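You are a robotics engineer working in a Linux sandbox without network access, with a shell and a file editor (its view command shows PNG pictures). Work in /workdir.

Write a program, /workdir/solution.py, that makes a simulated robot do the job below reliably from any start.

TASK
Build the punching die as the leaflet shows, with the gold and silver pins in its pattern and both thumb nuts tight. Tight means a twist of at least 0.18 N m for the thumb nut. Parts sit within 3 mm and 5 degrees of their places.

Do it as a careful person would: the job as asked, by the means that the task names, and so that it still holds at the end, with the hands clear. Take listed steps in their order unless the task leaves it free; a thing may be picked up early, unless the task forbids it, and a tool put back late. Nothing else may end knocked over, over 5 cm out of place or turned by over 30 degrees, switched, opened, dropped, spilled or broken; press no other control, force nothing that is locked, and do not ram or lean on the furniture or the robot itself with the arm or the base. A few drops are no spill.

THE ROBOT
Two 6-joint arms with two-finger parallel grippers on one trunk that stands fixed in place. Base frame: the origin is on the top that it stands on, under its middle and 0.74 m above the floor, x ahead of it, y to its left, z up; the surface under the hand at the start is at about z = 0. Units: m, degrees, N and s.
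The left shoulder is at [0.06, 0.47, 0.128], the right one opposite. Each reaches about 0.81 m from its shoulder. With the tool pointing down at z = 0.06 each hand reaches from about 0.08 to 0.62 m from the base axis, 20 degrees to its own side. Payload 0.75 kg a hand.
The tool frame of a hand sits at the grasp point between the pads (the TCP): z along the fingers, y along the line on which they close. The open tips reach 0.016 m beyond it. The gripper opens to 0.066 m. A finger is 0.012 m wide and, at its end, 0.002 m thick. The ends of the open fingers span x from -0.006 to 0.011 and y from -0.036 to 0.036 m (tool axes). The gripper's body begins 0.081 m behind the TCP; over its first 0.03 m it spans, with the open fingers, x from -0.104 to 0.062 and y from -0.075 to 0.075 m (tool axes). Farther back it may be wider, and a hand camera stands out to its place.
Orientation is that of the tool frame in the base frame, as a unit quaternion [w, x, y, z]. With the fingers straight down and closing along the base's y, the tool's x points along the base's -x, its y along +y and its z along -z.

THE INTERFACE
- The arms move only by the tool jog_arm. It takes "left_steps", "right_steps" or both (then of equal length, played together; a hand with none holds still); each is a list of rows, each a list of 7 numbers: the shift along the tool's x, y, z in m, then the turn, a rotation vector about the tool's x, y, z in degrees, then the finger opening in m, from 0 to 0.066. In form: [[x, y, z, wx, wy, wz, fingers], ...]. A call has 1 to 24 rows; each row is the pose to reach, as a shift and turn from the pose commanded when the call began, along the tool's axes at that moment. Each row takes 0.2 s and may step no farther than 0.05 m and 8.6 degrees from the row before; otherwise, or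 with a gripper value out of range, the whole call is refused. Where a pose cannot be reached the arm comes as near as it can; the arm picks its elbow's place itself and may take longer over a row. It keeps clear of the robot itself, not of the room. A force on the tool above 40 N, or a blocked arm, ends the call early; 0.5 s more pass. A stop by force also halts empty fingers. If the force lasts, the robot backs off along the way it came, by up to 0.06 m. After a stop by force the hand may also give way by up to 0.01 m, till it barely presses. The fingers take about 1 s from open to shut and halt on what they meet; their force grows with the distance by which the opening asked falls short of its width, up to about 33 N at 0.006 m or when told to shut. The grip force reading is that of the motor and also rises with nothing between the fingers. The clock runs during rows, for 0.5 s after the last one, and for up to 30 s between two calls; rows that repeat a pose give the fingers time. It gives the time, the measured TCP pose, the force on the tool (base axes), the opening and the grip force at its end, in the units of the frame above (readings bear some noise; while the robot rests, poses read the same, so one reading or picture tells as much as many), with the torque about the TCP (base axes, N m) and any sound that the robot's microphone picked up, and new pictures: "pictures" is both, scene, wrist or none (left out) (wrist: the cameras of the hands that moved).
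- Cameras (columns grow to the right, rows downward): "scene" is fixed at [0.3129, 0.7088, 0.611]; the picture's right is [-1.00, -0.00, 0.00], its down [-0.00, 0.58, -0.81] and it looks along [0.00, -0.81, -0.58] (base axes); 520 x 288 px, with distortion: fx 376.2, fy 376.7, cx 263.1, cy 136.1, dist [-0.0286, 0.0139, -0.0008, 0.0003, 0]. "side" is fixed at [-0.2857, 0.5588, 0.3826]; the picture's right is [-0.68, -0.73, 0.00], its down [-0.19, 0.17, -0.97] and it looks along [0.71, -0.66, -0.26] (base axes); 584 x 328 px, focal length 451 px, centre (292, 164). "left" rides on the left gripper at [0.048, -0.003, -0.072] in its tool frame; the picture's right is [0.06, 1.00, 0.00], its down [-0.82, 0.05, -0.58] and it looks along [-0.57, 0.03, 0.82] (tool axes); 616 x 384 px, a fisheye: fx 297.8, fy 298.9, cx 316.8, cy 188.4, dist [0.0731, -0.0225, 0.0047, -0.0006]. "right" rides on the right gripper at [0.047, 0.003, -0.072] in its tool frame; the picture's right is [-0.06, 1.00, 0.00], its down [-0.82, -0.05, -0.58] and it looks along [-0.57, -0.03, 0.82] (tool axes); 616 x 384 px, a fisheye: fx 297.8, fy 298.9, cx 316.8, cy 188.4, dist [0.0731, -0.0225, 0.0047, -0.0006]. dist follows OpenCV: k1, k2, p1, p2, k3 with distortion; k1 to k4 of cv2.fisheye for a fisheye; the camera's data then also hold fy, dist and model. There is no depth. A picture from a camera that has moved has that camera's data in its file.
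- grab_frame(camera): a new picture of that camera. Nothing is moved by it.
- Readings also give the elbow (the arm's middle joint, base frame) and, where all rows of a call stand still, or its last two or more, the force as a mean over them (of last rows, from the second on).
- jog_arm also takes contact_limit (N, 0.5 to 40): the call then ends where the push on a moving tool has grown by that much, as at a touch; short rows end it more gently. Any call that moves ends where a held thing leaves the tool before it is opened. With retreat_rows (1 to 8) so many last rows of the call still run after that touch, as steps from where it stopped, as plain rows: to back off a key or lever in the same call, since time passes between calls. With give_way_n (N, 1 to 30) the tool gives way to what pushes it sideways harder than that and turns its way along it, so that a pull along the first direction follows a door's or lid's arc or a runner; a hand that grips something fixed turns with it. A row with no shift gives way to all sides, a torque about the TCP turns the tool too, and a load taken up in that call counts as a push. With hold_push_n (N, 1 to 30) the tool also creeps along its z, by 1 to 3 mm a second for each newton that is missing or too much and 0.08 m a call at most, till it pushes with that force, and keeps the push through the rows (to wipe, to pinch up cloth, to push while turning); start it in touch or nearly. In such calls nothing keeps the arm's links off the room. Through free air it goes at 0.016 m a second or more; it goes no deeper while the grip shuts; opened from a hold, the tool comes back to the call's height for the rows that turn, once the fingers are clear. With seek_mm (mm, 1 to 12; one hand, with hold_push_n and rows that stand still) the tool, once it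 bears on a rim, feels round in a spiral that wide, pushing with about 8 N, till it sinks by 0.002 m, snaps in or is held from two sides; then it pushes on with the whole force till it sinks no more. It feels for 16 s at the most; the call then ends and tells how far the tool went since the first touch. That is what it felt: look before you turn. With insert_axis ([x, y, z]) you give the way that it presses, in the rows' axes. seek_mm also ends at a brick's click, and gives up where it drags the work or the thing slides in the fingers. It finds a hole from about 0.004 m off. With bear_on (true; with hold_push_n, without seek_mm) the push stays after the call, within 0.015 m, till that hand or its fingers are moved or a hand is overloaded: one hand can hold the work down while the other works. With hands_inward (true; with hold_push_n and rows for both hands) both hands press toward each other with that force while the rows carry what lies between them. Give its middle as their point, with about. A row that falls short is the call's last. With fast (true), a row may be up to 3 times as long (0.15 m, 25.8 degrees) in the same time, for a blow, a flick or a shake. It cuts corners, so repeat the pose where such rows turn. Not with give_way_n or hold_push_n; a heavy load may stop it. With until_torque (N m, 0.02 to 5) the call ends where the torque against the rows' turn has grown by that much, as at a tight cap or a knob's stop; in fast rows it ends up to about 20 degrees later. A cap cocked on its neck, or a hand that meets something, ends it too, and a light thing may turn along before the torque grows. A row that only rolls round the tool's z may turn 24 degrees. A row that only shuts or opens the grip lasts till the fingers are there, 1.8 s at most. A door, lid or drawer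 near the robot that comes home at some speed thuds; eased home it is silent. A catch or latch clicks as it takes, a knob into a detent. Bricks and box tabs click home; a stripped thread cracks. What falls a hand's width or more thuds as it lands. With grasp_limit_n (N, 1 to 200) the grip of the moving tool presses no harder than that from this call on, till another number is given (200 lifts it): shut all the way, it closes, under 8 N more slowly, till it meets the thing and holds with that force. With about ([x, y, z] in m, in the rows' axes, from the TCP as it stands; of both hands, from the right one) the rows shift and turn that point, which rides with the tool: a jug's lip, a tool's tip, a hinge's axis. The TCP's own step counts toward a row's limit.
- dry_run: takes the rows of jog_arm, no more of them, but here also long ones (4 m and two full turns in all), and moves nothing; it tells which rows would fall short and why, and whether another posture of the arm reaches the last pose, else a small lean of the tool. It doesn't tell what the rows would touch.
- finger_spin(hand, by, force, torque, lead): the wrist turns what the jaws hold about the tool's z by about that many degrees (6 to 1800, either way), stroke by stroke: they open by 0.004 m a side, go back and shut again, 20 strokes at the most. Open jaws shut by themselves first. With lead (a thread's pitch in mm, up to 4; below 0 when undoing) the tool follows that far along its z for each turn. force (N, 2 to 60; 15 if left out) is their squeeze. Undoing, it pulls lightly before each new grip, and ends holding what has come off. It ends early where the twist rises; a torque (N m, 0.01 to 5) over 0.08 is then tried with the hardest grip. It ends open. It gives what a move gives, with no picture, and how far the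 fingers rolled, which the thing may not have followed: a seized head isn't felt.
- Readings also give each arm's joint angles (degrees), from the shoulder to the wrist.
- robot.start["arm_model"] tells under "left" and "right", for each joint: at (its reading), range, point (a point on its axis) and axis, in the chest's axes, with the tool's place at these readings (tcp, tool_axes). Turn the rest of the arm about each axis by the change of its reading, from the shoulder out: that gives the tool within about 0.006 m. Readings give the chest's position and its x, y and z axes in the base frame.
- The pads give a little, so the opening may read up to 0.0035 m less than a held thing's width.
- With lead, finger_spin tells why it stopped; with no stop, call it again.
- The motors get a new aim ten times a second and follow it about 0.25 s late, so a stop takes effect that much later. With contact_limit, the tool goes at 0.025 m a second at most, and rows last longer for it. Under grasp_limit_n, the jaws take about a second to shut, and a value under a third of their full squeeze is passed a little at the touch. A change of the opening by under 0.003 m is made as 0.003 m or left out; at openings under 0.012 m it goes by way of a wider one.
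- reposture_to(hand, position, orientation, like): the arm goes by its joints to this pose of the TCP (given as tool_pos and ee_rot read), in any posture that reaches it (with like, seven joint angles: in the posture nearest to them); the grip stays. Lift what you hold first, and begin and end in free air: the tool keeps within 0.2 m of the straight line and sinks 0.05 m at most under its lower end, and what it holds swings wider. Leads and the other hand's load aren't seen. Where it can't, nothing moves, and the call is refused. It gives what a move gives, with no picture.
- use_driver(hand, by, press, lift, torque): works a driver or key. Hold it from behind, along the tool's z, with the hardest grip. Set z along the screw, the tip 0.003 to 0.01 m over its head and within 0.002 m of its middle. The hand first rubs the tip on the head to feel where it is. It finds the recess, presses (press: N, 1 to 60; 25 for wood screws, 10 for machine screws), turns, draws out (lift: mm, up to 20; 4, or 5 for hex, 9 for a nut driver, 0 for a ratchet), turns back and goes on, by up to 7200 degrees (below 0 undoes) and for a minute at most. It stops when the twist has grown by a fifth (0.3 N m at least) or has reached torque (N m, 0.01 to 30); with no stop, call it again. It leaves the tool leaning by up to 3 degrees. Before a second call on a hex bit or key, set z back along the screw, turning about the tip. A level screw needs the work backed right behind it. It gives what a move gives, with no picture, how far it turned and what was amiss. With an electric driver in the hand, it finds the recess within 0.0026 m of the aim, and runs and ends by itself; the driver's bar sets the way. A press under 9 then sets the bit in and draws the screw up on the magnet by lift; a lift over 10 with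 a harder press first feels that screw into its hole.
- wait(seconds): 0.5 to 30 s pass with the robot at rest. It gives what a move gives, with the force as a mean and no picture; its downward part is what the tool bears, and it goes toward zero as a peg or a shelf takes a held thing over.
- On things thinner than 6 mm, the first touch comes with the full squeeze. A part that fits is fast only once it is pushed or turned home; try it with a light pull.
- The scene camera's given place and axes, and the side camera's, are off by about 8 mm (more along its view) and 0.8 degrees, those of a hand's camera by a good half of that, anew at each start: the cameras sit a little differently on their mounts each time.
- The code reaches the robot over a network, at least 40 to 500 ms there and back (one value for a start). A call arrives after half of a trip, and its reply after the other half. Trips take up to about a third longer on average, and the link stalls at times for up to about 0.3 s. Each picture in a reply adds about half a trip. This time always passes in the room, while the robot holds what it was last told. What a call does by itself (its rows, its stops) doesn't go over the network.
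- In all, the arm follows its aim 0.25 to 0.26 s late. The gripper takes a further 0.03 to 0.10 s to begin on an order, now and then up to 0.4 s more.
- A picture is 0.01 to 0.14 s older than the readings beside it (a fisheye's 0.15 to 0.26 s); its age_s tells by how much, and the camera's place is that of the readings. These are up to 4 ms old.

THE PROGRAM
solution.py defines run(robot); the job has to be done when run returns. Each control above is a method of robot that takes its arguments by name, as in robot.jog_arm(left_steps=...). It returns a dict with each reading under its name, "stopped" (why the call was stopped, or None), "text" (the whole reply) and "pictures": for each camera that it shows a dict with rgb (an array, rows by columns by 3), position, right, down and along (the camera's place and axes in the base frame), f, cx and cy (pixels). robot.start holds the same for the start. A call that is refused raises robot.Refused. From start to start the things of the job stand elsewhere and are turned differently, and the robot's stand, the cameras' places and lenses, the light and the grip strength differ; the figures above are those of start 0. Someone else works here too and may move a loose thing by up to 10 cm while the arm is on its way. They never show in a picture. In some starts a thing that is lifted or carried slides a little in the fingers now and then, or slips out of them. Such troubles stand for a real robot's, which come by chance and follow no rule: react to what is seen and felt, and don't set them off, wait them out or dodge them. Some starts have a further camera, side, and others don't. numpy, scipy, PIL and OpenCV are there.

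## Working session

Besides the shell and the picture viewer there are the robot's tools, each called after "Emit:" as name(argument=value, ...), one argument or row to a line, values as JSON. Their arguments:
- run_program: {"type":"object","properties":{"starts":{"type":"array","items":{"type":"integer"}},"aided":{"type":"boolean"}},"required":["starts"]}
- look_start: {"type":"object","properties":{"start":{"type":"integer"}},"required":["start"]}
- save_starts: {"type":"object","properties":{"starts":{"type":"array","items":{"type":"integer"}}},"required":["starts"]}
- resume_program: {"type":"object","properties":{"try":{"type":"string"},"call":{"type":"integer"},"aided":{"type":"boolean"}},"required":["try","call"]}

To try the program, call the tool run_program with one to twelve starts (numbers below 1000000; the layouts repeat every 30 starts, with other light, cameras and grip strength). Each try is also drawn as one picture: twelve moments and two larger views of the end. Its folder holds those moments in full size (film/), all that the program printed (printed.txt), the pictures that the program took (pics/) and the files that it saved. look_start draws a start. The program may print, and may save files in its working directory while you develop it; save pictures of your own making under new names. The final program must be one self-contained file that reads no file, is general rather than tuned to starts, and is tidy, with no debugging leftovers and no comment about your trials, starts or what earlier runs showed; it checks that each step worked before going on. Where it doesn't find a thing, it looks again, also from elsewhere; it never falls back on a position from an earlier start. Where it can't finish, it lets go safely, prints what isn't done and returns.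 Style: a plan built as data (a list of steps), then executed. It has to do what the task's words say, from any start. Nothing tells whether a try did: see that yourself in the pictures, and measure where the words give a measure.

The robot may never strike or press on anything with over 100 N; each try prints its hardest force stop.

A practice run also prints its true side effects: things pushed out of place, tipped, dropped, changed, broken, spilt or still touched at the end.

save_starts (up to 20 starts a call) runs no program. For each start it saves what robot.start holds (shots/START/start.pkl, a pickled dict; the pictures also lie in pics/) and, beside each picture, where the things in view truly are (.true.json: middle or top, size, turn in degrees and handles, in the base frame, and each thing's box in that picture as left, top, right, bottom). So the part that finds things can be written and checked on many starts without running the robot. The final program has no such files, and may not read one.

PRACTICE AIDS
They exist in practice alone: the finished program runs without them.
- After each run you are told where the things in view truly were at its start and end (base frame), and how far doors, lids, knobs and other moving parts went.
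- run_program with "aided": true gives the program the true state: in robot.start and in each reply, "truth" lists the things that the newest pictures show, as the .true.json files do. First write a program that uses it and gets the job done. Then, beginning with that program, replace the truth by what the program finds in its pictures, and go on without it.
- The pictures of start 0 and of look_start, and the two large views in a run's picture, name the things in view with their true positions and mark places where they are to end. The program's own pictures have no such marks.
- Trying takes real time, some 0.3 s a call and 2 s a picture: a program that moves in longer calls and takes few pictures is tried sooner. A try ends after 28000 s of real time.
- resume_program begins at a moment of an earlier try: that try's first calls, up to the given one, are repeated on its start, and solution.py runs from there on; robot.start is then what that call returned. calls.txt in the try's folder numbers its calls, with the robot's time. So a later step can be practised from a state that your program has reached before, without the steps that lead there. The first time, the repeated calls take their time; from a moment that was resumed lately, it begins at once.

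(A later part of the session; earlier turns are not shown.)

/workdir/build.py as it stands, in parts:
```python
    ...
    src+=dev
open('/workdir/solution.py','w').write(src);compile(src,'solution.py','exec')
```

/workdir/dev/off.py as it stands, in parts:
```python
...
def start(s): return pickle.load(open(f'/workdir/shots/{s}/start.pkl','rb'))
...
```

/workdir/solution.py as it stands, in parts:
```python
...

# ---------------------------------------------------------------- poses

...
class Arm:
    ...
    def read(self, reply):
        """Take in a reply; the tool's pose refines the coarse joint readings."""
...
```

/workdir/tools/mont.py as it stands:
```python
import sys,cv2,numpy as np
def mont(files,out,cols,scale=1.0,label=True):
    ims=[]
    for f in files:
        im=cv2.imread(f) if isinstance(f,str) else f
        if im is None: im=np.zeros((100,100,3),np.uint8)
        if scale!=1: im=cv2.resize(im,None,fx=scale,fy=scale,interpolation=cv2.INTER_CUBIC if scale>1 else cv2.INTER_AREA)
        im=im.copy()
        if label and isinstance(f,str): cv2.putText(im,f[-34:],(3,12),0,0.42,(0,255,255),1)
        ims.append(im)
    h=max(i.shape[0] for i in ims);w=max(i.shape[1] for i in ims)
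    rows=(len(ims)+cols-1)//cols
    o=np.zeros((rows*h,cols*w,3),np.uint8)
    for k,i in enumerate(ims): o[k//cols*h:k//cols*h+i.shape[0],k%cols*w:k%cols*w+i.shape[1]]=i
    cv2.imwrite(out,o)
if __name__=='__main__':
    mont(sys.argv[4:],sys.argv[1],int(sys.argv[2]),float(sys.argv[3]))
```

```bash
cd /workdir && cat > tools/lint.py <<'EOF'
import ast,sys,builtins,symtable,collections
src=open('/workdir/solution.py').read();tree=ast.parse(src)
loads=collections.Counter(n.id for n in ast.walk(tree) if isinstance(n,ast.Name) and isinstance(n.ctx,ast.Load))
attrs=collections.Counter(n.attr for n in ast.walk(tree) if isinstance(n,ast.Attribute) and isinstance(n.ctx,ast.Load))
strs={n.value for n in ast.walk(tree) if isinstance(n,ast.Constant) and isinstance(n.value,str)}
top=symtable.symtable(src,'s','exec');G={s.get_name() for s in top.get_symbols() if s.is_assigned() or s.is_imported()}
print('unused globals',[g for g in G if not loads[g]])
for c in tree.body:
    if isinstance(c,ast.ClassDef):
        print(c.name,'unused methods',[f.name for f in c.body if isinstance(f,ast.FunctionDef) and not attrs[f.name] and f.name not in strs and f.name!='__init__'])
print('attrs stored never loaded',{n.attr for n in ast.walk(tree) if isinstance(n,ast.Attribute) and isinstance(n.ctx,ast.Store) and not attrs[n.attr]})
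def walk(t):
    for s in t.get_symbols():
        if s.is_global() and s.is_referenced() and s.get_name() not in G and not hasattr(builtins,s.get_name()): print('UNDEFINED',t.get_name(),s.get_name())
    for c in t.get_children(): walk(c)
walk(top)
for f in ast.walk(tree):
    if isinstance(f,ast.FunctionDef):
        st={n.id for n in ast.walk(f) if isinstance(n,ast.Name) and isinstance(n.ctx,ast.Store)}|{a.arg for a in f.args.args}
        ld={n.id for n in ast.walk(f) if isinstance(n,ast.Name) and isinstance(n.ctx,ast.Load)}
        if st-ld-{'_','self'}: print('unused local',f.name,st-ld-{'_','self'})
EOF
python3 tools/lint.py; grep -n "^\s*$" solution.py | wc -l; python3 - <<'EOF'
import re
s=open('/workdir/solution.py').read()
print([s[:m.start()].count('\n')+1 for m in re.finditer(r'\n\n\n\n',s)])
for i,l in enumerate(s.split('\n')):
    if l.startswith('# ------'): print(i+1,repr(s.split('\n')[i-2:i]),l[-22:])
EOF
```

```text
unused globals ['run']
Trouble unused methods []
Shape unused methods []
View unused methods []
Frame unused methods []
Joints unused methods []
Thing unused methods []
Marks unused methods []
World unused methods []
Kind unused methods []
Arm unused methods []
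Bench unused methods []
Hands unused methods []
Job unused methods []
attrs stored never loaded set()
236
[]
17 ['', ''] ---------------- poses
77 ['', ''] ------ the arm's links
111 ['', ''] --------------- shapes
236 ['', ''] ------------- pictures
334 ['', ''] -------------- the map
517 ['', ''] ------- finding things
593 ['', ''] -------------- the kit
654 ['', ''] ------------- the arms
880 ['', ''] --------------- seeing
1086 ['', ''] ------------- handling
1403 ['', ''] ------------- the plan
```

Emit:
run_program(
  starts=[200,201,202,203,204,205,206,207,208,209,210,211],
  aided=false,
)

```text
start 200: the program ran to its end; ended at 1491 s after 908 calls; force stops 0; side effects: none; picture: runs/037_start200/film.png
truly, at the start (base frame, m): guide bar middle [0.313, -0.231, 0.019], turned -9.0 degrees; pin carrier middle [0.296, -0.338, 0.016], turned -9.0 degrees; pressure bar middle [0.304, -0.286, 0.016], turned -9.0 degrees; long punch pin middle [0.412, 0.058, 0.032], turned -81.0 degrees; short punch pin middle [0.406, 0.093, 0.03], turned -81.0 degrees; long punch pin middle [0.417, 0.022, 0.032], turned -81.0 degrees; short punch pin middle [0.423, -0.013, 0.03], turned -81.0 degrees; short punch pin middle [0.44, -0.12, 0.03], turned -81.0 degrees; long punch pin middle [0.428, -0.049, 0.032], turned -81.0 degrees; short punch pin middle [0.445, -0.156, 0.03], turned -81.0 degrees; long punch pin middle [0.434, -0.084, 0.032], turned -81.0 degrees; brass spacer middle [0.259, 0.245, 0.021], turned -100.0 degrees; urethane buffer middle [0.318, 0.235, 0.02], turned -100.0 degrees; brass spacer middle [0.248, 0.186, 0.021], turned -100.0 degrees; urethane buffer middle [0.307, 0.176, 0.02], turned -100.0 degrees; thumb nut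 middle [0.377, 0.225, 0.017], turned 80.0 degrees
truly, at the end (base frame, m): guide bar middle [0.297, -0.025, 0.03], turned 90.0 degrees; pin carrier middle [0.297, -0.025, 0.061], turned 90.0 degrees; pressure bar middle [0.297, -0.025, 0.078], turned 90.0 degrees; long punch pin middle [0.296, 0.063, 0.049], turned -90.0 degrees; short punch pin middle [0.297, 0.038, 0.051], turned -90.0 degrees; long punch pin middle [0.297, 0.013, 0.049], turned -90.0 degrees; short punch pin middle [0.296, -0.013, 0.051], turned -107.0 degrees; long punch pin middle [0.296, -0.063, 0.049], turned -60.0 degrees; brass spacer middle [0.298, 0.097, 0.02], turned -120.0 degrees; urethane buffer middle [0.297, 0.097, 0.047], turned -120.0 degrees; brass spacer middle [0.297, -0.147, 0.02], turned -149.0 degrees; urethane buffer middle [0.297, -0.147, 0.047], turned -150.0 degrees; thumb nut middle [0.297, 0.097, 0.089], turned -122.0 degrees; thumb nut middle [0.297, -0.147, 0.089], turned 32.0 degrees; binding disc middle [0.276, 0.401, 0.026], turned -90.0 degrees; binding disc middle [0.276, 0.363, 0.026], turned -90.0 degrees
The punching die is built and both thumb nuts are tight.

start 201: the program ran to its end; ended at 1523 s after 942 calls; force stops 0; side effects: none; picture: runs/037_start201/film.png
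truly, at the start (base frame, m): guide bar middle [0.323, -0.246, 0.019], turned 3.0 degrees; pin carrier middle [0.328, -0.354, 0.016], turned 3.0 degrees; pressure bar middle [0.325, -0.301, 0.016], turned 3.0 degrees; long punch pin middle [0.427, 0.041, 0.032], turned -102.0 degrees; short punch pin middle [0.435, 0.077, 0.03], turned -102.0 degrees; long punch pin middle [0.42, 0.006, 0.032], turned -102.0 degrees; short punch pin middle [0.413, -0.029, 0.03], turned -102.0 degrees; short punch pin middle [0.391, -0.135, 0.03], turned -102.0 degrees; long punch pin middle [0.405, -0.064, 0.032], turned -102.0 degrees; short punch pin middle [0.383, -0.17, 0.03], turned -102.0 degrees; long punch pin middle [0.398, -0.1, 0.032], turned -102.0 degrees; brass spacer middle [0.309, 0.293, 0.021], turned -100.0 degrees; urethane buffer middle [0.368, 0.283, 0.02], turned -100.0 degrees; brass spacer middle [0.298, 0.234, 0.021], turned -100.0 degrees; urethane buffer middle [0.357, 0.223, 0.02], turned -100.0 degrees; thumb nut middle [0.427, 0.272, 0.017], turned 80.0 degrees
truly, at the end (base frame, m): guide bar middle [0.297, -0.025, 0.03], turned 90.0 degrees; pin carrier middle [0.297, -0.025, 0.061], turned 90.0 degrees; pressure bar middle [0.296, -0.026, 0.078], turned 90.0 degrees; long punch pin middle [0.297, 0.063, 0.049], turned -119.0 degrees; long punch pin middle [0.297, 0.013, 0.049], turned -105.0 degrees; short punch pin middle [0.297, -0.013, 0.051], turned -120.0 degrees; short punch pin middle [0.297, -0.038, 0.051], turned -90.0 degrees; long punch pin middle [0.298, -0.063, 0.049], turned -90.0 degrees; short punch pin middle [0.298, -0.089, 0.051], turned -96.0 degrees; long punch pin middle [0.298, -0.114, 0.049], turned -90.0 degrees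; urethane buffer middle [0.297, 0.097, 0.046], turned -135.0 degrees; urethane buffer middle [0.297, -0.148, 0.047], turned -166.0 degrees; thumb nut middle [0.297, 0.097, 0.089], turned -163.0 degrees; thumb nut middle [0.297, -0.147, 0.089], turned 43.0 degrees; binding disc middle [0.276, 0.401, 0.026], turned -90.0 degrees; binding disc middle [0.276, 0.439, 0.026], turned -90.0 degrees
The punching die is built and both thumb nuts are tight.

start 202: the program ran to its end; ended at 1637 s after 1077 calls; force stops 0; side effects: none; picture: runs/037_start202/film.png
truly, at the start (base frame, m): guide bar middle [0.371, -0.255, 0.019], turned -19.0 degrees; pin carrier middle [0.335, -0.357, 0.016], turned -19.0 degrees; pressure bar middle [0.353, -0.307, 0.016], turned -19.0 degrees; long punch pin middle [0.427, 0.068, 0.032], turned -91.0 degrees; short punch pin middle [0.428, 0.104, 0.03], turned -91.0 degrees; long punch pin middle [0.426, 0.032, 0.032], turned -91.0 degrees; short punch pin middle [0.425, -0.004, 0.03], turned -91.0 degrees; short punch pin middle [0.423, -0.112, 0.03], turned -91.0 degrees; long punch pin middle [0.424, -0.04, 0.032], turned -91.0 degrees; short punch pin middle [0.422, -0.147, 0.03], turned -91.0 degrees; long punch pin middle [0.424, -0.076, 0.032], turned -91.0 degrees; brass spacer middle [0.269, 0.286, 0.021], turned -87.0 degrees; urethane buffer middle [0.329, 0.289, 0.02], turned -87.0 degrees; brass spacer middle [0.272, 0.226, 0.021], turned -87.0 degrees; urethane buffer middle [0.332, 0.229, 0.02], turned -87.0 degrees; thumb nut middle [0.389, 0.292, 0.017], turned 93.0 degrees
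truly, at the end (base frame, m): guide bar middle [0.297, -0.025, 0.03], turned 90.0 degrees; pin carrier middle [0.297, -0.025, 0.061], turned 90.0 degrees; pressure bar middle [0.296, -0.025, 0.078], turned 90.0 degrees; long punch pin middle [0.296, 0.063, 0.049], turned -105.0 degrees; short punch pin middle [0.297, 0.038, 0.051], turned -121.0 degrees; long punch pin middle [0.297, 0.013, 0.049], turned -106.0 degrees; short punch pin middle [0.297, -0.012, 0.051], turned -106.0 degrees; short punch pin middle [0.297, -0.038, 0.051], turned -75.0 degrees; long punch pin middle [0.297, -0.063, 0.049], turned -75.0 degrees; short punch pin middle [0.297, -0.089, 0.051], turned -60.0 degrees; long punch pin middle [0.297, -0.114, 0.049], turned -91.0 degrees; urethane buffer middle [0.297, 0.098, 0.046], turned -104.0 degrees; urethane buffer middle [0.297, -0.147, 0.047], turned -150.0 degrees; thumb nut middle [0.297, 0.097, 0.089], turned -151.0 degrees; thumb nut middle [0.297, -0.147, 0.09], turned 61.0 degrees; binding disc middle [0.276, 0.401, 0.026], turned -90.0 degrees
The punching die is built and both thumb nuts are tight.

start 203: the program ran to its end; ended at 1844 s after 1018 calls; force stops 0; side effects: none; picture: runs/037_start203/film.png
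truly, at the start (base frame, m): guide bar middle [0.312, -0.253, 0.019], turned 4.0 degrees; pin carrier middle [0.319, -0.361, 0.016], turned 4.0 degrees; pressure bar middle [0.315, -0.308, 0.016], turned 4.0 degrees; long punch pin middle [0.381, 0.051, 0.032], turned -91.0 degrees; short punch pin middle [0.382, 0.087, 0.03], turned -91.0 degrees; long punch pin middle [0.381, 0.015, 0.032], turned -91.0 degrees; short punch pin middle [0.38, -0.021, 0.03], turned -91.0 degrees; short punch pin middle [0.378, -0.129, 0.03], turned -91.0 degrees; long punch pin middle [0.38, -0.057, 0.032], turned -91.0 degrees; short punch pin middle [0.378, -0.165, 0.03], turned -91.0 degrees; long punch pin middle [0.379, -0.093, 0.032], turned -91.0 degrees; brass spacer middle [0.282, 0.257, 0.021], turned -104.0 degrees; urethane buffer middle [0.34, 0.242, 0.02], turned -104.0 degrees; brass spacer middle [0.268, 0.198, 0.021], turned -104.0 degrees; urethane buffer middle [0.326, 0.184, 0.02], turned -104.0 degrees; thumb nut middle [0.399, 0.228, 0.017], turned 76.0 degrees
truly, at the end (base frame, m): guide bar middle [0.297, -0.025, 0.03], turned 90.0 degrees; pin carrier middle [0.297, -0.025, 0.061], turned 90.0 degrees; pressure bar middle [0.297, -0.026, 0.078], turned 90.0 degrees; short punch pin middle [0.297, -0.088, 0.051], turned -72.0 degrees; long punch pin middle [0.297, -0.114, 0.049], turned -75.0 degrees; urethane buffer middle [0.298, 0.097, 0.046], turned -121.0 degrees; urethane buffer middle [0.296, -0.147, 0.047], turned -153.0 degrees; thumb nut middle [0.297, 0.097, 0.089], turned 171.0 degrees; thumb nut middle [0.296, -0.147, 0.09], turned 136.0 degrees; binding disc middle [0.276, 0.401, 0.026], turned -90.0 degrees; binding disc middle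 [0.276, 0.363, 0.026], turned -90.0 degrees; binding disc middle [0.276, 0.439, 0.026], turned -90.0 degrees; binding disc middle [0.276, 0.477, 0.026], turned -90.0 degrees; binding disc middle [0.338, 0.401, 0.026], turned -90.0 degrees; binding disc middle [0.338, 0.363, 0.026], turned -90.0 degrees; binding disc middle [0.338, 0.439, 0.026], turned -90.0 degrees
The punching die is built and both thumb nuts are tight.

start 204: the program ran to its end; ended at 1690 s after 927 calls; force stops 0; side effects: none; picture: runs/037_start204/film.png
truly, at the start (base frame, m): guide bar middle [0.38, -0.223, 0.019], turned 4.0 degrees; pin carrier middle [0.388, -0.331, 0.016], turned 4.0 degrees; pressure bar middle [0.384, -0.278, 0.016], turned 4.0 degrees; long punch pin middle [0.411, 0.08, 0.032], turned -93.0 degrees; short punch pin middle [0.413, 0.116, 0.03], turned -93.0 degrees; long punch pin middle [0.409, 0.044, 0.032], turned -93.0 degrees; short punch pin middle [0.408, 0.008, 0.03], turned -93.0 degrees; short punch pin middle [0.402, -0.1, 0.03], turned -93.0 degrees; long punch pin middle [0.406, -0.028, 0.032], turned -93.0 degrees; short punch pin middle [0.401, -0.136, 0.03], turned -93.0 degrees; long punch pin middle [0.404, -0.064, 0.032], turned -93.0 degrees; brass spacer middle [0.154, 0.236, 0.021], turned -81.0 degrees; urethane buffer middle [0.213, 0.246, 0.02], turned -81.0 degrees; brass spacer middle [0.163, 0.177, 0.021], turned -81.0 degrees; urethane buffer middle [0.222, 0.186, 0.02], turned -81.0 degrees; thumb nut middle [0.272, 0.255, 0.017], turned 99.0 degrees
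truly, at the end (base frame, m): guide bar middle [0.297, -0.025, 0.03], turned 90.0 degrees; pin carrier middle [0.297, -0.025, 0.061], turned 90.0 degrees; pressure bar middle [0.296, -0.025, 0.078], turned 90.0 degrees; long punch pin middle [0.296, 0.064, 0.049], turned -105.0 degrees; short punch pin middle [0.297, 0.039, 0.051], turned -105.0 degrees; long punch pin middle [0.297, 0.013, 0.049], turned -105.0 degrees; short punch pin middle [0.297, -0.012, 0.051], turned -122.0 degrees; short punch pin middle [0.297, -0.038, 0.051], turned -75.0 degrees; long punch pin middle [0.297, -0.063, 0.049], turned -90.0 degrees; short punch pin middle [0.297, -0.088, 0.051], turned -75.0 degrees; long punch pin middle [0.297, -0.114, 0.049], turned -75.0 degrees; brass spacer middle [0.297, 0.097, 0.02], turned -75.0 degrees; urethane buffer middle [0.297, 0.097, 0.046], turned -90.0 degrees; brass spacer middle [0.297, -0.147, 0.02], turned -105.0 degrees; urethane buffer middle [0.297, -0.147, 0.047], turned -105.0 degrees; thumb nut middle [0.297, 0.097, 0.089], turned -115.0 degrees
The punching die is built and both thumb nuts are tight.

start 205: the program ran to its end; ended at 316 s after 139 calls; force stops 0; side effects: none; picture: runs/037_start205/film.png
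truly, at the start (base frame, m): guide bar middle [0.403, -0.223, 0.019], turned 1.0 degrees; pin carrier middle [0.404, -0.331, 0.016], turned 1.0 degrees; pressure bar middle [0.403, -0.278, 0.016], turned 1.0 degrees; long punch pin middle [0.454, 0.075, 0.032], turned -109.0 degrees; short punch pin middle [0.466, 0.109, 0.03], turned -109.0 degrees; long punch pin middle [0.442, 0.041, 0.032], turned -109.0 degrees; short punch pin middle [0.43, 0.007, 0.03], turned -109.0 degrees; short punch pin middle [0.394, -0.094, 0.03], turned -109.0 degrees; long punch pin middle [0.418, -0.026, 0.032], turned -109.0 degrees; short punch pin middle [0.382, -0.128, 0.03], turned -109.0 degrees; long punch pin middle [0.406, -0.06, 0.032], turned -109.0 degrees; brass spacer middle [0.254, 0.267, 0.021], turned -80.0 degrees; urethane buffer middle [0.313, 0.278, 0.02], turned -80.0 degrees; brass spacer middle [0.265, 0.208, 0.021], turned -80.0 degrees; urethane buffer middle [0.324, 0.219, 0.02], turned -80.0 degrees; thumb nut middle [0.372, 0.288, 0.017], turned 100.0 degrees
truly, at the end (base frame, m): guide bar middle [0.403, -0.223, 0.019], turned 1.0 degrees; pin carrier middle [0.404, -0.331, 0.016], turned 1.0 degrees; pressure bar middle [0.403, -0.278, 0.016], turned 1.0 degrees; long punch pin middle [0.454, 0.075, 0.032], turned -109.0 degrees; short punch pin middle [0.466, 0.109, 0.03], turned -109.0 degrees; long punch pin middle [0.442, 0.041, 0.032], turned -109.0 degrees; short punch pin middle [0.43, 0.007, 0.03], turned -109.0 degrees; short punch pin middle [0.394, -0.094, 0.03], turned -109.0 degrees; long punch pin middle [0.418, -0.026, 0.032], turned -109.0 degrees; short punch pin middle [0.382, -0.128, 0.03], turned -109.0 degrees; long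 punch pin middle [0.406, -0.06, 0.032], turned -109.0 degrees; brass spacer middle [0.297, 0.097, 0.021], turned -94.0 degrees; urethane buffer middle [0.313, 0.278, 0.02], turned -80.0 degrees; brass spacer middle [0.278, 0.208, 0.018], turned -119.0 degrees; urethane buffer middle [0.324, 0.219, 0.02], turned -80.0 degrees; thumb nut middle [0.372, 0.288, 0.017], turned 100.0 degrees
Stopped because the spacer is not where it was. Not done: mount spacer right; mount guide bar right; mount buffer left; mount buffer right; mount pin carrier right; mount gold pin left; mount gold pin left; mount gold pin right; mount gold pin right; mount silver pin right; mount silver pin right; mount silver pin left; mount silver pin left; mount pressure bar right; mount thumb nut left; mount thumb nut right; screw right; screw left; screw right; screw left.

start 206: the program ran to its end; ended at 1576 s after 929 calls; force stops 0; side effects: none; picture: runs/037_start206/film.png
truly, at the start (base frame, m): guide bar middle [0.422, -0.275, 0.019], turned -26.0 degrees; pin carrier middle [0.375, -0.372, 0.016], turned -26.0 degrees; pressure bar middle [0.398, -0.325, 0.016], turned -26.0 degrees; long punch pin middle [0.479, 0.064, 0.032], turned -116.0 degrees; short punch pin middle [0.494, 0.096, 0.03], turned -116.0 degrees; long punch pin middle [0.463, 0.031, 0.032], turned -116.0 degrees; short punch pin middle [0.447, -0.001, 0.03], turned -116.0 degrees; short punch pin middle [0.4, -0.098, 0.03], turned -116.0 degrees; long punch pin middle [0.432, -0.033, 0.032], turned -116.0 degrees; short punch pin middle [0.385, -0.131, 0.03], turned -116.0 degrees; long punch pin middle [0.416, -0.066, 0.032], turned -116.0 degrees; brass spacer middle [0.172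, 0.288, 0.021], turned -108.0 degrees; urethane buffer middle [0.229, 0.27, 0.02], turned -108.0 degrees; brass spacer middle [0.153, 0.231, 0.021], turned -108.0 degrees; urethane buffer middle [0.211, 0.213, 0.02], turned -108.0 degrees; thumb nut middle [0.286, 0.252, 0.017], turned 72.0 degrees
truly, at the end (base frame, m): guide bar middle [0.297, -0.025, 0.03], turned 90.0 degrees; pin carrier middle [0.297, -0.026, 0.061], turned 90.0 degrees; pressure bar middle [0.296, -0.026, 0.078], turned 90.0 degrees; long punch pin middle [0.297, 0.063, 0.049], turned -135.0 degrees; long punch pin middle [0.297, 0.012, 0.049], turned -135.0 degrees; short punch pin middle [0.297, -0.039, 0.051], turned -105.0 degrees; long punch pin middle [0.297, -0.064, 0.049], turned -104.0 degrees; short punch pin middle [0.297, -0.089, 0.051], turned -91.0 degrees; long punch pin middle [0.297, -0.114, 0.049], turned -104.0 degrees; brass spacer middle [0.297, 0.097, 0.02], turned -104.0 degrees; urethane buffer middle [0.297, 0.097, 0.046], turned -120.0 degrees; brass spacer middle [0.296, -0.147, 0.02], turned -120.0 degrees; urethane buffer middle [0.297, -0.147, 0.047], turned -134.0 degrees; thumb nut middle [0.297, 0.097, 0.089], turned -146.0 degrees; thumb nut middle [0.297, -0.147, 0.089], turned 74.0 degrees; binding disc middle [0.276, 0.401, 0.026], turned -90.0 degrees
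The punching die is built and both thumb nuts are tight.

start 207: the program ran to its end; ended at 1549 s after 965 calls; force stops 0; side effects: none; picture: runs/037_start207/film.png
truly, at the start (base frame, m): guide bar middle [0.307, -0.241, 0.019], turned 17.0 degrees; pin carrier middle [0.338, -0.344, 0.016], turned 17.0 degrees; pressure bar middle [0.323, -0.293, 0.016], turned 17.0 degrees; long punch pin middle [0.422, 0.066, 0.032], turned -88.0 degrees; short punch pin middle [0.421, 0.102, 0.03], turned -88.0 degrees; long punch pin middle [0.424, 0.03, 0.032], turned -88.0 degrees; short punch pin middle [0.425, -0.006, 0.03], turned -88.0 degrees; short punch pin middle [0.429, -0.114, 0.03], turned -88.0 degrees; long punch pin middle [0.426, -0.042, 0.032], turned -88.0 degrees; short punch pin middle [0.431, -0.15, 0.03], turned -88.0 degrees; long punch pin middle [0.428, -0.078, 0.032], turned -88.0 degrees; brass spacer middle [0.351, 0.234, 0.021], turned -64.0 degrees; urethane buffer middle [0.405, 0.26, 0.02], turned -64.0 degrees; brass spacer middle [0.377, 0.18, 0.021], turned -64.0 degrees; urethane buffer middle [0.431, 0.206, 0.02], turned -64.0 degrees; thumb nut middle [0.459, 0.286, 0.017], turned 116.0 degrees
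truly, at the end (base frame, m): guide bar middle [0.297, -0.025, 0.03], turned 90.0 degrees; pin carrier middle [0.297, -0.024, 0.061], turned 90.0 degrees; pressure bar middle [0.297, -0.024, 0.078], turned 90.0 degrees; long punch pin middle [0.297, 0.064, 0.049], turned -105.0 degrees; short punch pin middle [0.297, 0.039, 0.051], turned -105.0 degrees; long punch pin middle [0.297, 0.013, 0.049], turned -104.0 degrees; short punch pin middle [0.297, -0.012, 0.051], turned -105.0 degrees; short punch pin middle [0.298, -0.037, 0.051], turned -75.0 degrees; long punch pin middle [0.298, -0.063, 0.049], turned -95.0 degrees; short punch pin middle [0.298, -0.088, 0.051], turned -75.0 degrees; long punch pin middle [0.298, -0.114, 0.049], turned -75.0 degrees; brass spacer middle [0.297, 0.097, 0.02], turned -93.0 degrees; urethane buffer middle [0.296, 0.097, 0.046], turned -94.0 degrees; brass spacer middle [0.298, -0.147, 0.02], turned -105.0 degrees; urethane buffer middle [0.297, -0.147, 0.047], turned -123.0 degrees; thumb nut middle [0.297, 0.097, 0.089], turned -126.0 degrees
The punching die is built and both thumb nuts are tight.

start 208: the program ran to its end; ended at 1471 s after 936 calls; force stops 0; side effects: none; picture: runs/037_start208/film.png
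truly, at the start (base frame, m): guide bar middle [0.291, -0.278, 0.019], turned -3.0 degrees; pin carrier middle [0.285, -0.386, 0.016], turned -3.0 degrees; pressure bar middle [0.288, -0.333, 0.016], turned -3.0 degrees; long punch pin middle [0.445, 0.054, 0.032], turned -101.0 degrees; short punch pin middle [0.453, 0.089, 0.03], turned -101.0 degrees; long punch pin middle [0.438, 0.018, 0.032], turned -101.0 degrees; short punch pin middle [0.431, -0.017, 0.03], turned -101.0 degrees; short punch pin middle [0.41, -0.123, 0.03], turned -101.0 degrees; long punch pin middle [0.424, -0.052, 0.032], turned -101.0 degrees; short punch pin middle [0.402, -0.158, 0.03], turned -101.0 degrees; long punch pin middle [0.417, -0.088, 0.032], turned -101.0 degrees; brass spacer middle [0.232, 0.292, 0.021], turned -108.0 degrees; urethane buffer middle [0.289, 0.273, 0.02], turned -108.0 degrees; brass spacer middle [0.213, 0.235, 0.021], turned -108.0 degrees; urethane buffer middle [0.27, 0.216, 0.02], turned -108.0 degrees; thumb nut middle [0.346, 0.254, 0.017], turned 72.0 degrees
truly, at the end (base frame, m): guide bar middle [0.297, -0.025, 0.03], turned 90.0 degrees; pin carrier middle [0.297, -0.025, 0.061], turned 90.0 degrees; pressure bar middle [0.296, -0.025, 0.078], turned 90.0 degrees; long punch pin middle [0.297, 0.064, 0.049], turned -120.0 degrees; short punch pin middle [0.297, 0.038, 0.051], turned -133.0 degrees; long punch pin middle [0.297, 0.013, 0.049], turned -120.0 degrees; short punch pin middle [0.297, -0.012, 0.051], turned -120.0 degrees; short punch pin middle [0.297, -0.037, 0.051], turned -90.0 degrees; long punch pin middle [0.298, -0.063, 0.049], turned -90.0 degrees; short punch pin middle [0.298, -0.088, 0.051], turned -87.0 degrees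; long punch pin middle [0.298, -0.113, 0.049], turned -90.0 degrees; brass spacer middle [0.297, 0.097, 0.02], turned -120.0 degrees; urethane buffer middle [0.297, 0.098, 0.046], turned -135.0 degrees; brass spacer middle [0.297, -0.147, 0.02], turned -151.0 degrees; urethane buffer middle [0.297, -0.147, 0.047], turned -153.0 degrees; thumb nut middle [0.297, 0.097, 0.089], turned -160.0 degrees
The punching die is built and both thumb nuts are tight.

start 209: the program ran to its end; ended at 1592 s after 894 calls; force stops 0; side effects: none; picture: runs/037_start209/film.png
truly, at the start (base frame, m): guide bar middle [0.354, -0.249, 0.019], turned 18.0 degrees; pin carrier middle [0.387, -0.352, 0.016], turned 18.0 degrees; pressure bar middle [0.371, -0.301, 0.016], turned 18.0 degrees; long punch pin middle [0.415, 0.067, 0.032], turned -96.0 degrees; short punch pin middle [0.419, 0.103, 0.03], turned -96.0 degrees; long punch pin middle [0.412, 0.031, 0.032], turned -96.0 degrees; short punch pin middle [0.408, -0.005, 0.03], turned -96.0 degrees; short punch pin middle [0.397, -0.112, 0.03], turned -96.0 degrees; long punch pin middle [0.405, -0.041, 0.032], turned -96.0 degrees; short punch pin middle [0.394, -0.148, 0.03], turned -96.0 degrees; long punch pin middle [0.401, -0.076, 0.032], turned -96.0 degrees; brass spacer middle [0.281, 0.26, 0.021], turned -95.0 degrees; urethane buffer middle [0.341, 0.255, 0.02], turned -95.0 degrees; brass spacer middle [0.276, 0.2, 0.021], turned -95.0 degrees; urethane buffer middle [0.336, 0.195, 0.02], turned -95.0 degrees; thumb nut middle [0.401, 0.25, 0.017], turned 85.0 degrees
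truly, at the end (base frame, m): guide bar middle [0.297, -0.025, 0.03], turned 90.0 degrees; pin carrier middle [0.297, -0.025, 0.061], turned 90.0 degrees; pressure bar middle [0.296, -0.025, 0.078], turned 90.0 degrees; long punch pin middle [0.296, 0.064, 0.049], turned -104.0 degrees; short punch pin middle [0.297, 0.038, 0.051], turned -105.0 degrees; long punch pin middle [0.297, 0.013, 0.049], turned -115.0 degrees; short punch pin middle [0.296, -0.013, 0.051], turned -135.0 degrees; short punch pin middle [0.297, -0.038, 0.051], turned -74.0 degrees; long punch pin middle [0.297, -0.063, 0.049], turned -89.0 degrees; short punch pin middle [0.297, -0.089, 0.051], turned -60.0 degrees; long punch pin middle [0.297, -0.114, 0.049], turned -74.0 degrees; brass spacer middle [0.297, 0.098, 0.02], turned -104.0 degrees; urethane buffer middle [0.297, 0.097, 0.047], turned -120.0 degrees; brass spacer middle [0.297, -0.147, 0.02], turned -148.0 degrees; urethane buffer middle [0.297, -0.147, 0.047], turned -149.0 degrees; thumb nut middle [0.297, 0.097, 0.089], turned -120.0 degrees
The punching die is built and both thumb nuts are tight.

start 210: the program ran to its end; ended at 1506 s after 951 calls; force stops 0; side effects: none; picture: runs/037_start210/film.png
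truly, at the start (base frame, m): guide bar middle [0.399, -0.254, 0.019], turned 13.0 degrees; pin carrier middle [0.423, -0.359, 0.016], turned 13.0 degrees; pressure bar middle [0.411, -0.307, 0.016], turned 13.0 degrees; long punch pin middle [0.442, 0.046, 0.032], turned -85.0 degrees; short punch pin middle [0.439, 0.082, 0.03], turned -85.0 degrees; long punch pin middle [0.445, 0.01, 0.032], turned -85.0 degrees; short punch pin middle [0.448, -0.026, 0.03], turned -85.0 degrees; short punch pin middle [0.457, -0.133, 0.03], turned -85.0 degrees; long punch pin middle [0.451, -0.062, 0.032], turned -85.0 degrees; short punch pin middle [0.459, -0.169, 0.03], turned -85.0 degrees; long punch pin middle [0.454, -0.097, 0.032], turned -85.0 degrees; brass spacer middle [0.353, 0.231, 0.021], turned -84.0 degrees; urethane buffer middle [0.413, 0.237, 0.02], turned -84.0 degrees; brass spacer middle [0.359, 0.172, 0.021], turned -84.0 degrees; urethane buffer middle [0.419, 0.178, 0.02], turned -84.0 degrees; thumb nut middle [0.473, 0.243, 0.017], turned 96.0 degrees
truly, at the end (base frame, m): guide bar middle [0.297, -0.025, 0.03], turned 90.0 degrees; pin carrier middle [0.297, -0.025, 0.061], turned 90.0 degrees; pressure bar middle [0.296, -0.025, 0.078], turned 90.0 degrees; long punch pin middle [0.296, 0.063, 0.049], turned -91.0 degrees; short punch pin middle [0.297, 0.038, 0.051], turned -107.0 degrees; long punch pin middle [0.297, 0.013, 0.049], turned -91.0 degrees; short punch pin middle [0.298, -0.013, 0.051], turned -105.0 degrees; short punch pin middle [0.298, -0.038, 0.051], turned -75.0 degrees; long punch pin middle [0.298, -0.063, 0.049], turned -75.0 degrees; short punch pin middle [0.298, -0.088, 0.051], turned -61.0 degrees; long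 punch pin middle [0.298, -0.114, 0.049], turned -75.0 degrees; brass spacer middle [0.297, 0.097, 0.02], turned -104.0 degrees; urethane buffer middle [0.296, 0.097, 0.046], turned -104.0 degrees; brass spacer middle [0.297, -0.146, 0.02], turned -120.0 degrees; urethane buffer middle [0.297, -0.147, 0.047], turned -135.0 degrees; thumb nut middle [0.297, 0.097, 0.089], turned -157.0 degrees
The punching die is built and both thumb nuts are tight.

start 211: the program ran to its end; ended at 1442 s after 943 calls; force stops 0; side effects: none; picture: runs/037_start211/film.png
truly, at the start (base frame, m): guide bar middle [0.341, -0.289, 0.019], turned -26.0 degrees; pin carrier middle [0.293, -0.385, 0.016], turned -26.0 degrees; pressure bar middle [0.317, -0.338, 0.016], turned -26.0 degrees; long punch pin middle [0.399, 0.081, 0.032], turned -84.0 degrees; short punch pin middle [0.396, 0.116, 0.03], turned -84.0 degrees; long punch pin middle [0.403, 0.045, 0.032], turned -84.0 degrees; short punch pin middle [0.407, 0.009, 0.03], turned -84.0 degrees; short punch pin middle [0.418, -0.098, 0.03], turned -84.0 degrees; long punch pin middle [0.41, -0.027, 0.032], turned -84.0 degrees; short punch pin middle [0.421, -0.134, 0.03], turned -84.0 degrees; long punch pin middle [0.414, -0.063, 0.032], turned -84.0 degrees; brass spacer middle [0.265, 0.296, 0.021], turned -114.0 degrees; urethane buffer middle [0.32, 0.272, 0.02], turned -114.0 degrees; brass spacer middle [0.24, 0.242, 0.021], turned -114.0 degrees; urethane buffer middle [0.295, 0.217, 0.02], turned -114.0 degrees; thumb nut middle [0.374, 0.247, 0.017], turned 66.0 degrees
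truly, at the end (base frame, m): guide bar middle [0.297, -0.025, 0.03], turned 90.0 degrees; pin carrier middle [0.297, -0.025, 0.061], turned 90.0 degrees; pressure bar middle [0.297, -0.025, 0.078], turned 90.0 degrees; long punch pin middle [0.297, 0.063, 0.049], turned -87.0 degrees; short punch pin middle [0.298, 0.038, 0.051], turned -91.0 degrees; long punch pin middle [0.298, 0.013, 0.049], turned -84.0 degrees; brass spacer middle [0.297, 0.098, 0.02], turned -134.0 degrees; urethane buffer middle [0.297, 0.097, 0.046], turned -134.0 degrees; brass spacer middle [0.297, -0.147, 0.02], turned -150.0 degrees; urethane buffer middle [0.298, -0.147, 0.047], turned -167.0 degrees; thumb nut middle [0.297, 0.097, 0.089], turned -163.0 degrees; thumb nut middle [0.297, -0.147, 0.09], turned 53.0 degrees; binding disc middle [0.276, 0.401, 0.026], turned -90.0 degrees; binding disc middle [0.276, 0.439, 0.026], turned -90.0 degrees; binding disc middle [0.276, 0.363, 0.026], turned -90.0 degrees; binding disc middle [0.276, 0.477, 0.026], turned -90.0 degrees
The punching die is built and both thumb nuts are tight.
```

View /workdir/runs/037_start205/film.png

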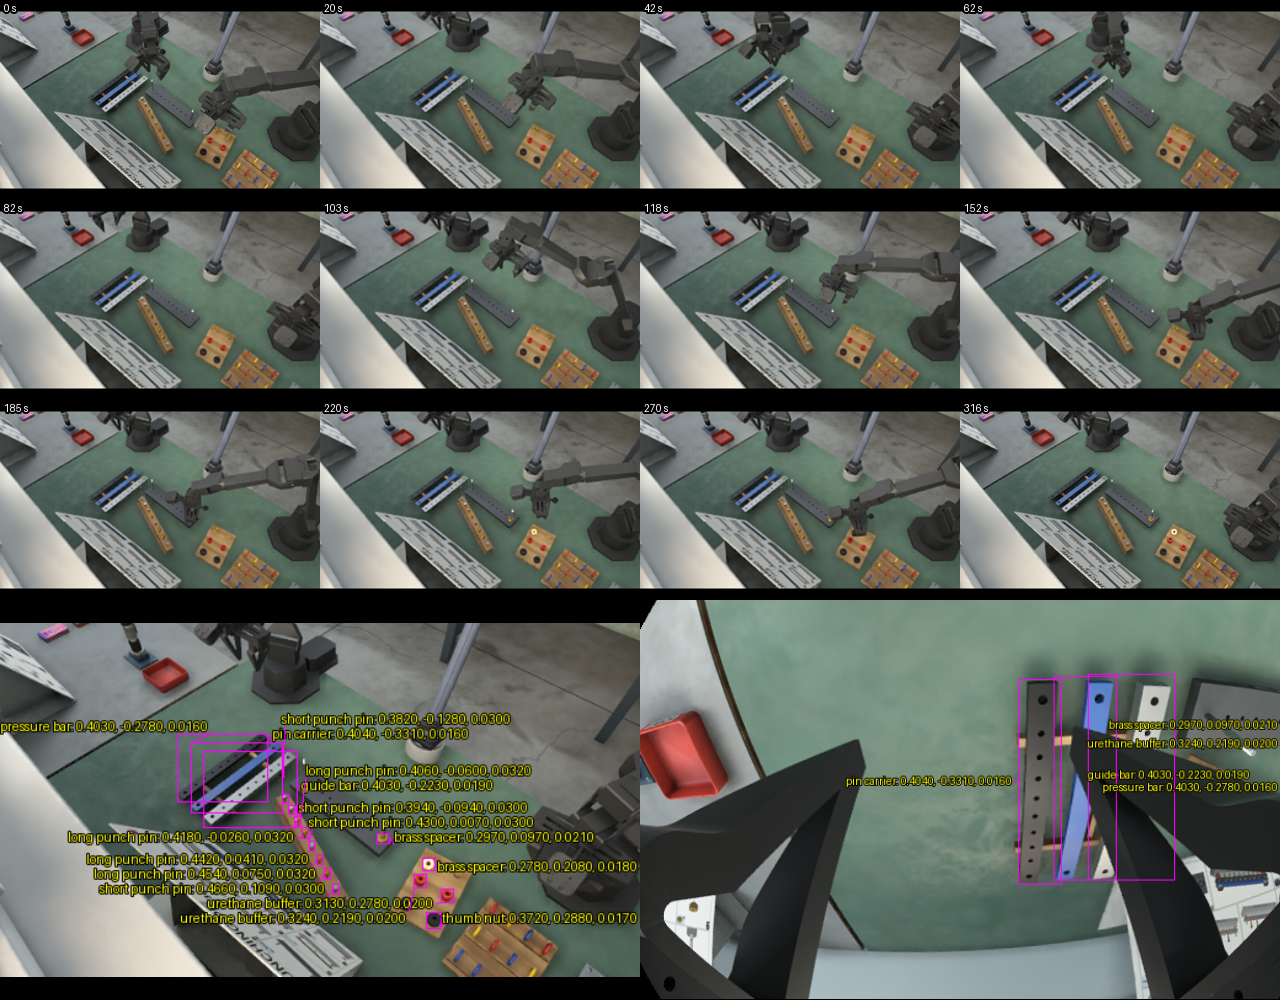

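```bash
cd /workdir && cp solution.py final_v45.py && ls runs/037_start205 runs/037_start205/pics | head -80 && sed -n 70,140p runs/037_start205/calls.txt | cut -c1-170
```

```text
runs/037_start205:
calls.txt
film
film.png
pics
printed.txt
solution.py

runs/037_start205/pics:
000_left.json
000_left.png
000_right.json
000_right.png
000_scene.json
000_scene.png
000_side.json
000_side.png
006_left.json
006_left.png
009_left.json
009_left.png
011_left.json
011_left.png
017_right.json
017_right.png
021_right.json
021_right.png
024_right.json
024_right.png
026_right.json
026_right.png
029_right.json
029_right.png
032_right.json
032_right.png
035_right.json
035_right.png
039_right.json
039_right.png
042_right.json
042_right.png
044_right.json
044_right.png
047_right.json
047_right.png
050_right.json
050_right.png
055_left.json
055_left.png
057_left.json
057_left.png
060_left.json
060_left.png
063_left.json
063_left.png
065_left.json
065_left.png
069_right.json
069_right.png
073_left.json
073_left.png
076_left.json
076_left.png
078_left.json
078_left.png
084_left.json
084_left.png
087_left.json
087_left.png
090_left.json
090_left.png
092_left.json
092_left.png
094_left.json
094_left.png
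105_left.json
105_left.png
107_left.json
107_left.png
109_left.json
70 177.8 s jog_arm
71 179.9 s jog_arm
72 181.0 s jog_arm
73 185.3 s jog_arm
74 186.8 s jog_arm
75 188.0 s jog_arm
76 189.3 s jog_arm
77 190.6 s jog_arm
78 191.8 s jog_arm
79 193.1 s jog_arm
80 196.4 s jog_arm
81 197.4 s jog_arm
82 201.7 s jog_arm
83 202.9 s jog_arm
84 205.1 s jog_arm
85 206.1 s jog_arm
86 208.3 s jog_arm
87 209.6 s jog_arm
88 210.7 s jog_arm
89 212.3 s jog_arm
90 214.6 s jog_arm
91 215.6 s jog_arm
92 218.8 s jog_arm
93 220.0 s jog_arm
94 221.2 s jog_arm
95 222.7 s jog_arm
96 223.7 s reposture_to
97 225.0 s jog_arm
98 226.2 s jog_arm
99 228.9 s jog_arm
100 229.9 s jog_arm
101 235.0 s jog_arm
102 236.0 s jog_arm
103 237.7 s jog_arm
104 240.0 s jog_arm
105 241.2 s jog_arm
106 242.5 s jog_arm
107 245.8 s jog_arm
108 246.8 s jog_arm
109 252.2 s jog_arm
110 253.2 s jog_arm
111 254.9 s jog_arm
112 257.2 s jog_arm
113 258.5 s jog_arm
114 259.7 s jog_arm
115 263.2 s jog_arm
116 264.3 s jog_arm
117 269.9 s jog_arm
118 270.9 s jog_arm
119 272.6 s jog_arm
120 274.8 s jog_arm
121 276.0 s jog_arm
122 277.4 s jog_arm
123 280.6 s jog_arm
124 281.7 s jog_arm
125 287.1 s jog_arm
126 288.1 s jog_arm
127 289.8 s jog_arm
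128 292.0 s jog_arm
129 293.3 s jog_arm
130 294.5 s jog_arm
131 297.8 s jog_arm
132 298.9 s jog_arm
133 304.2 s jog_arm
134 305.3 s jog_arm
135 306.9 s jog_arm
136 309.2 s jog_arm
137 310.4 s jog_arm
138 311.7 s jog_arm
139 315.6 s jog_arm
```

```bash
cd /workdir && ls runs/037_start205/pics/*.png | tail -14; python3 - <<'EOF'
import sys,cv2,glob
sys.path.insert(0,'/workdir/tools')
from mont import mont
ims=[]
for f in sorted(glob.glob('/workdir/runs/037_start205/pics/*_left.png'))[-14:][:9]:
    im=cv2.imread(f);cv2.putText(im,f.split('/')[-1],(3,14),0,.5,(0,255,255),1);ims.append(im)
mont(ims,'/workdir/v/m1.png',3)
EOF
```

```text
runs/037_start205/pics/107_left.png
runs/037_start205/pics/109_left.png
runs/037_start205/pics/113_left.png
runs/037_start205/pics/116_left.png
runs/037_start205/pics/126_left.png
runs/037_start205/pics/129_left.png
runs/037_start205/pics/135_left.png
runs/037_start205/pics/138_left.png
runs/037_start205/pics/144_left.png
runs/037_start205/pics/147_left.png
runs/037_start205/pics/153_left.png
runs/037_start205/pics/156_left.png
runs/037_start205/pics/162_left.png
runs/037_start205/pics/165_left.png
```

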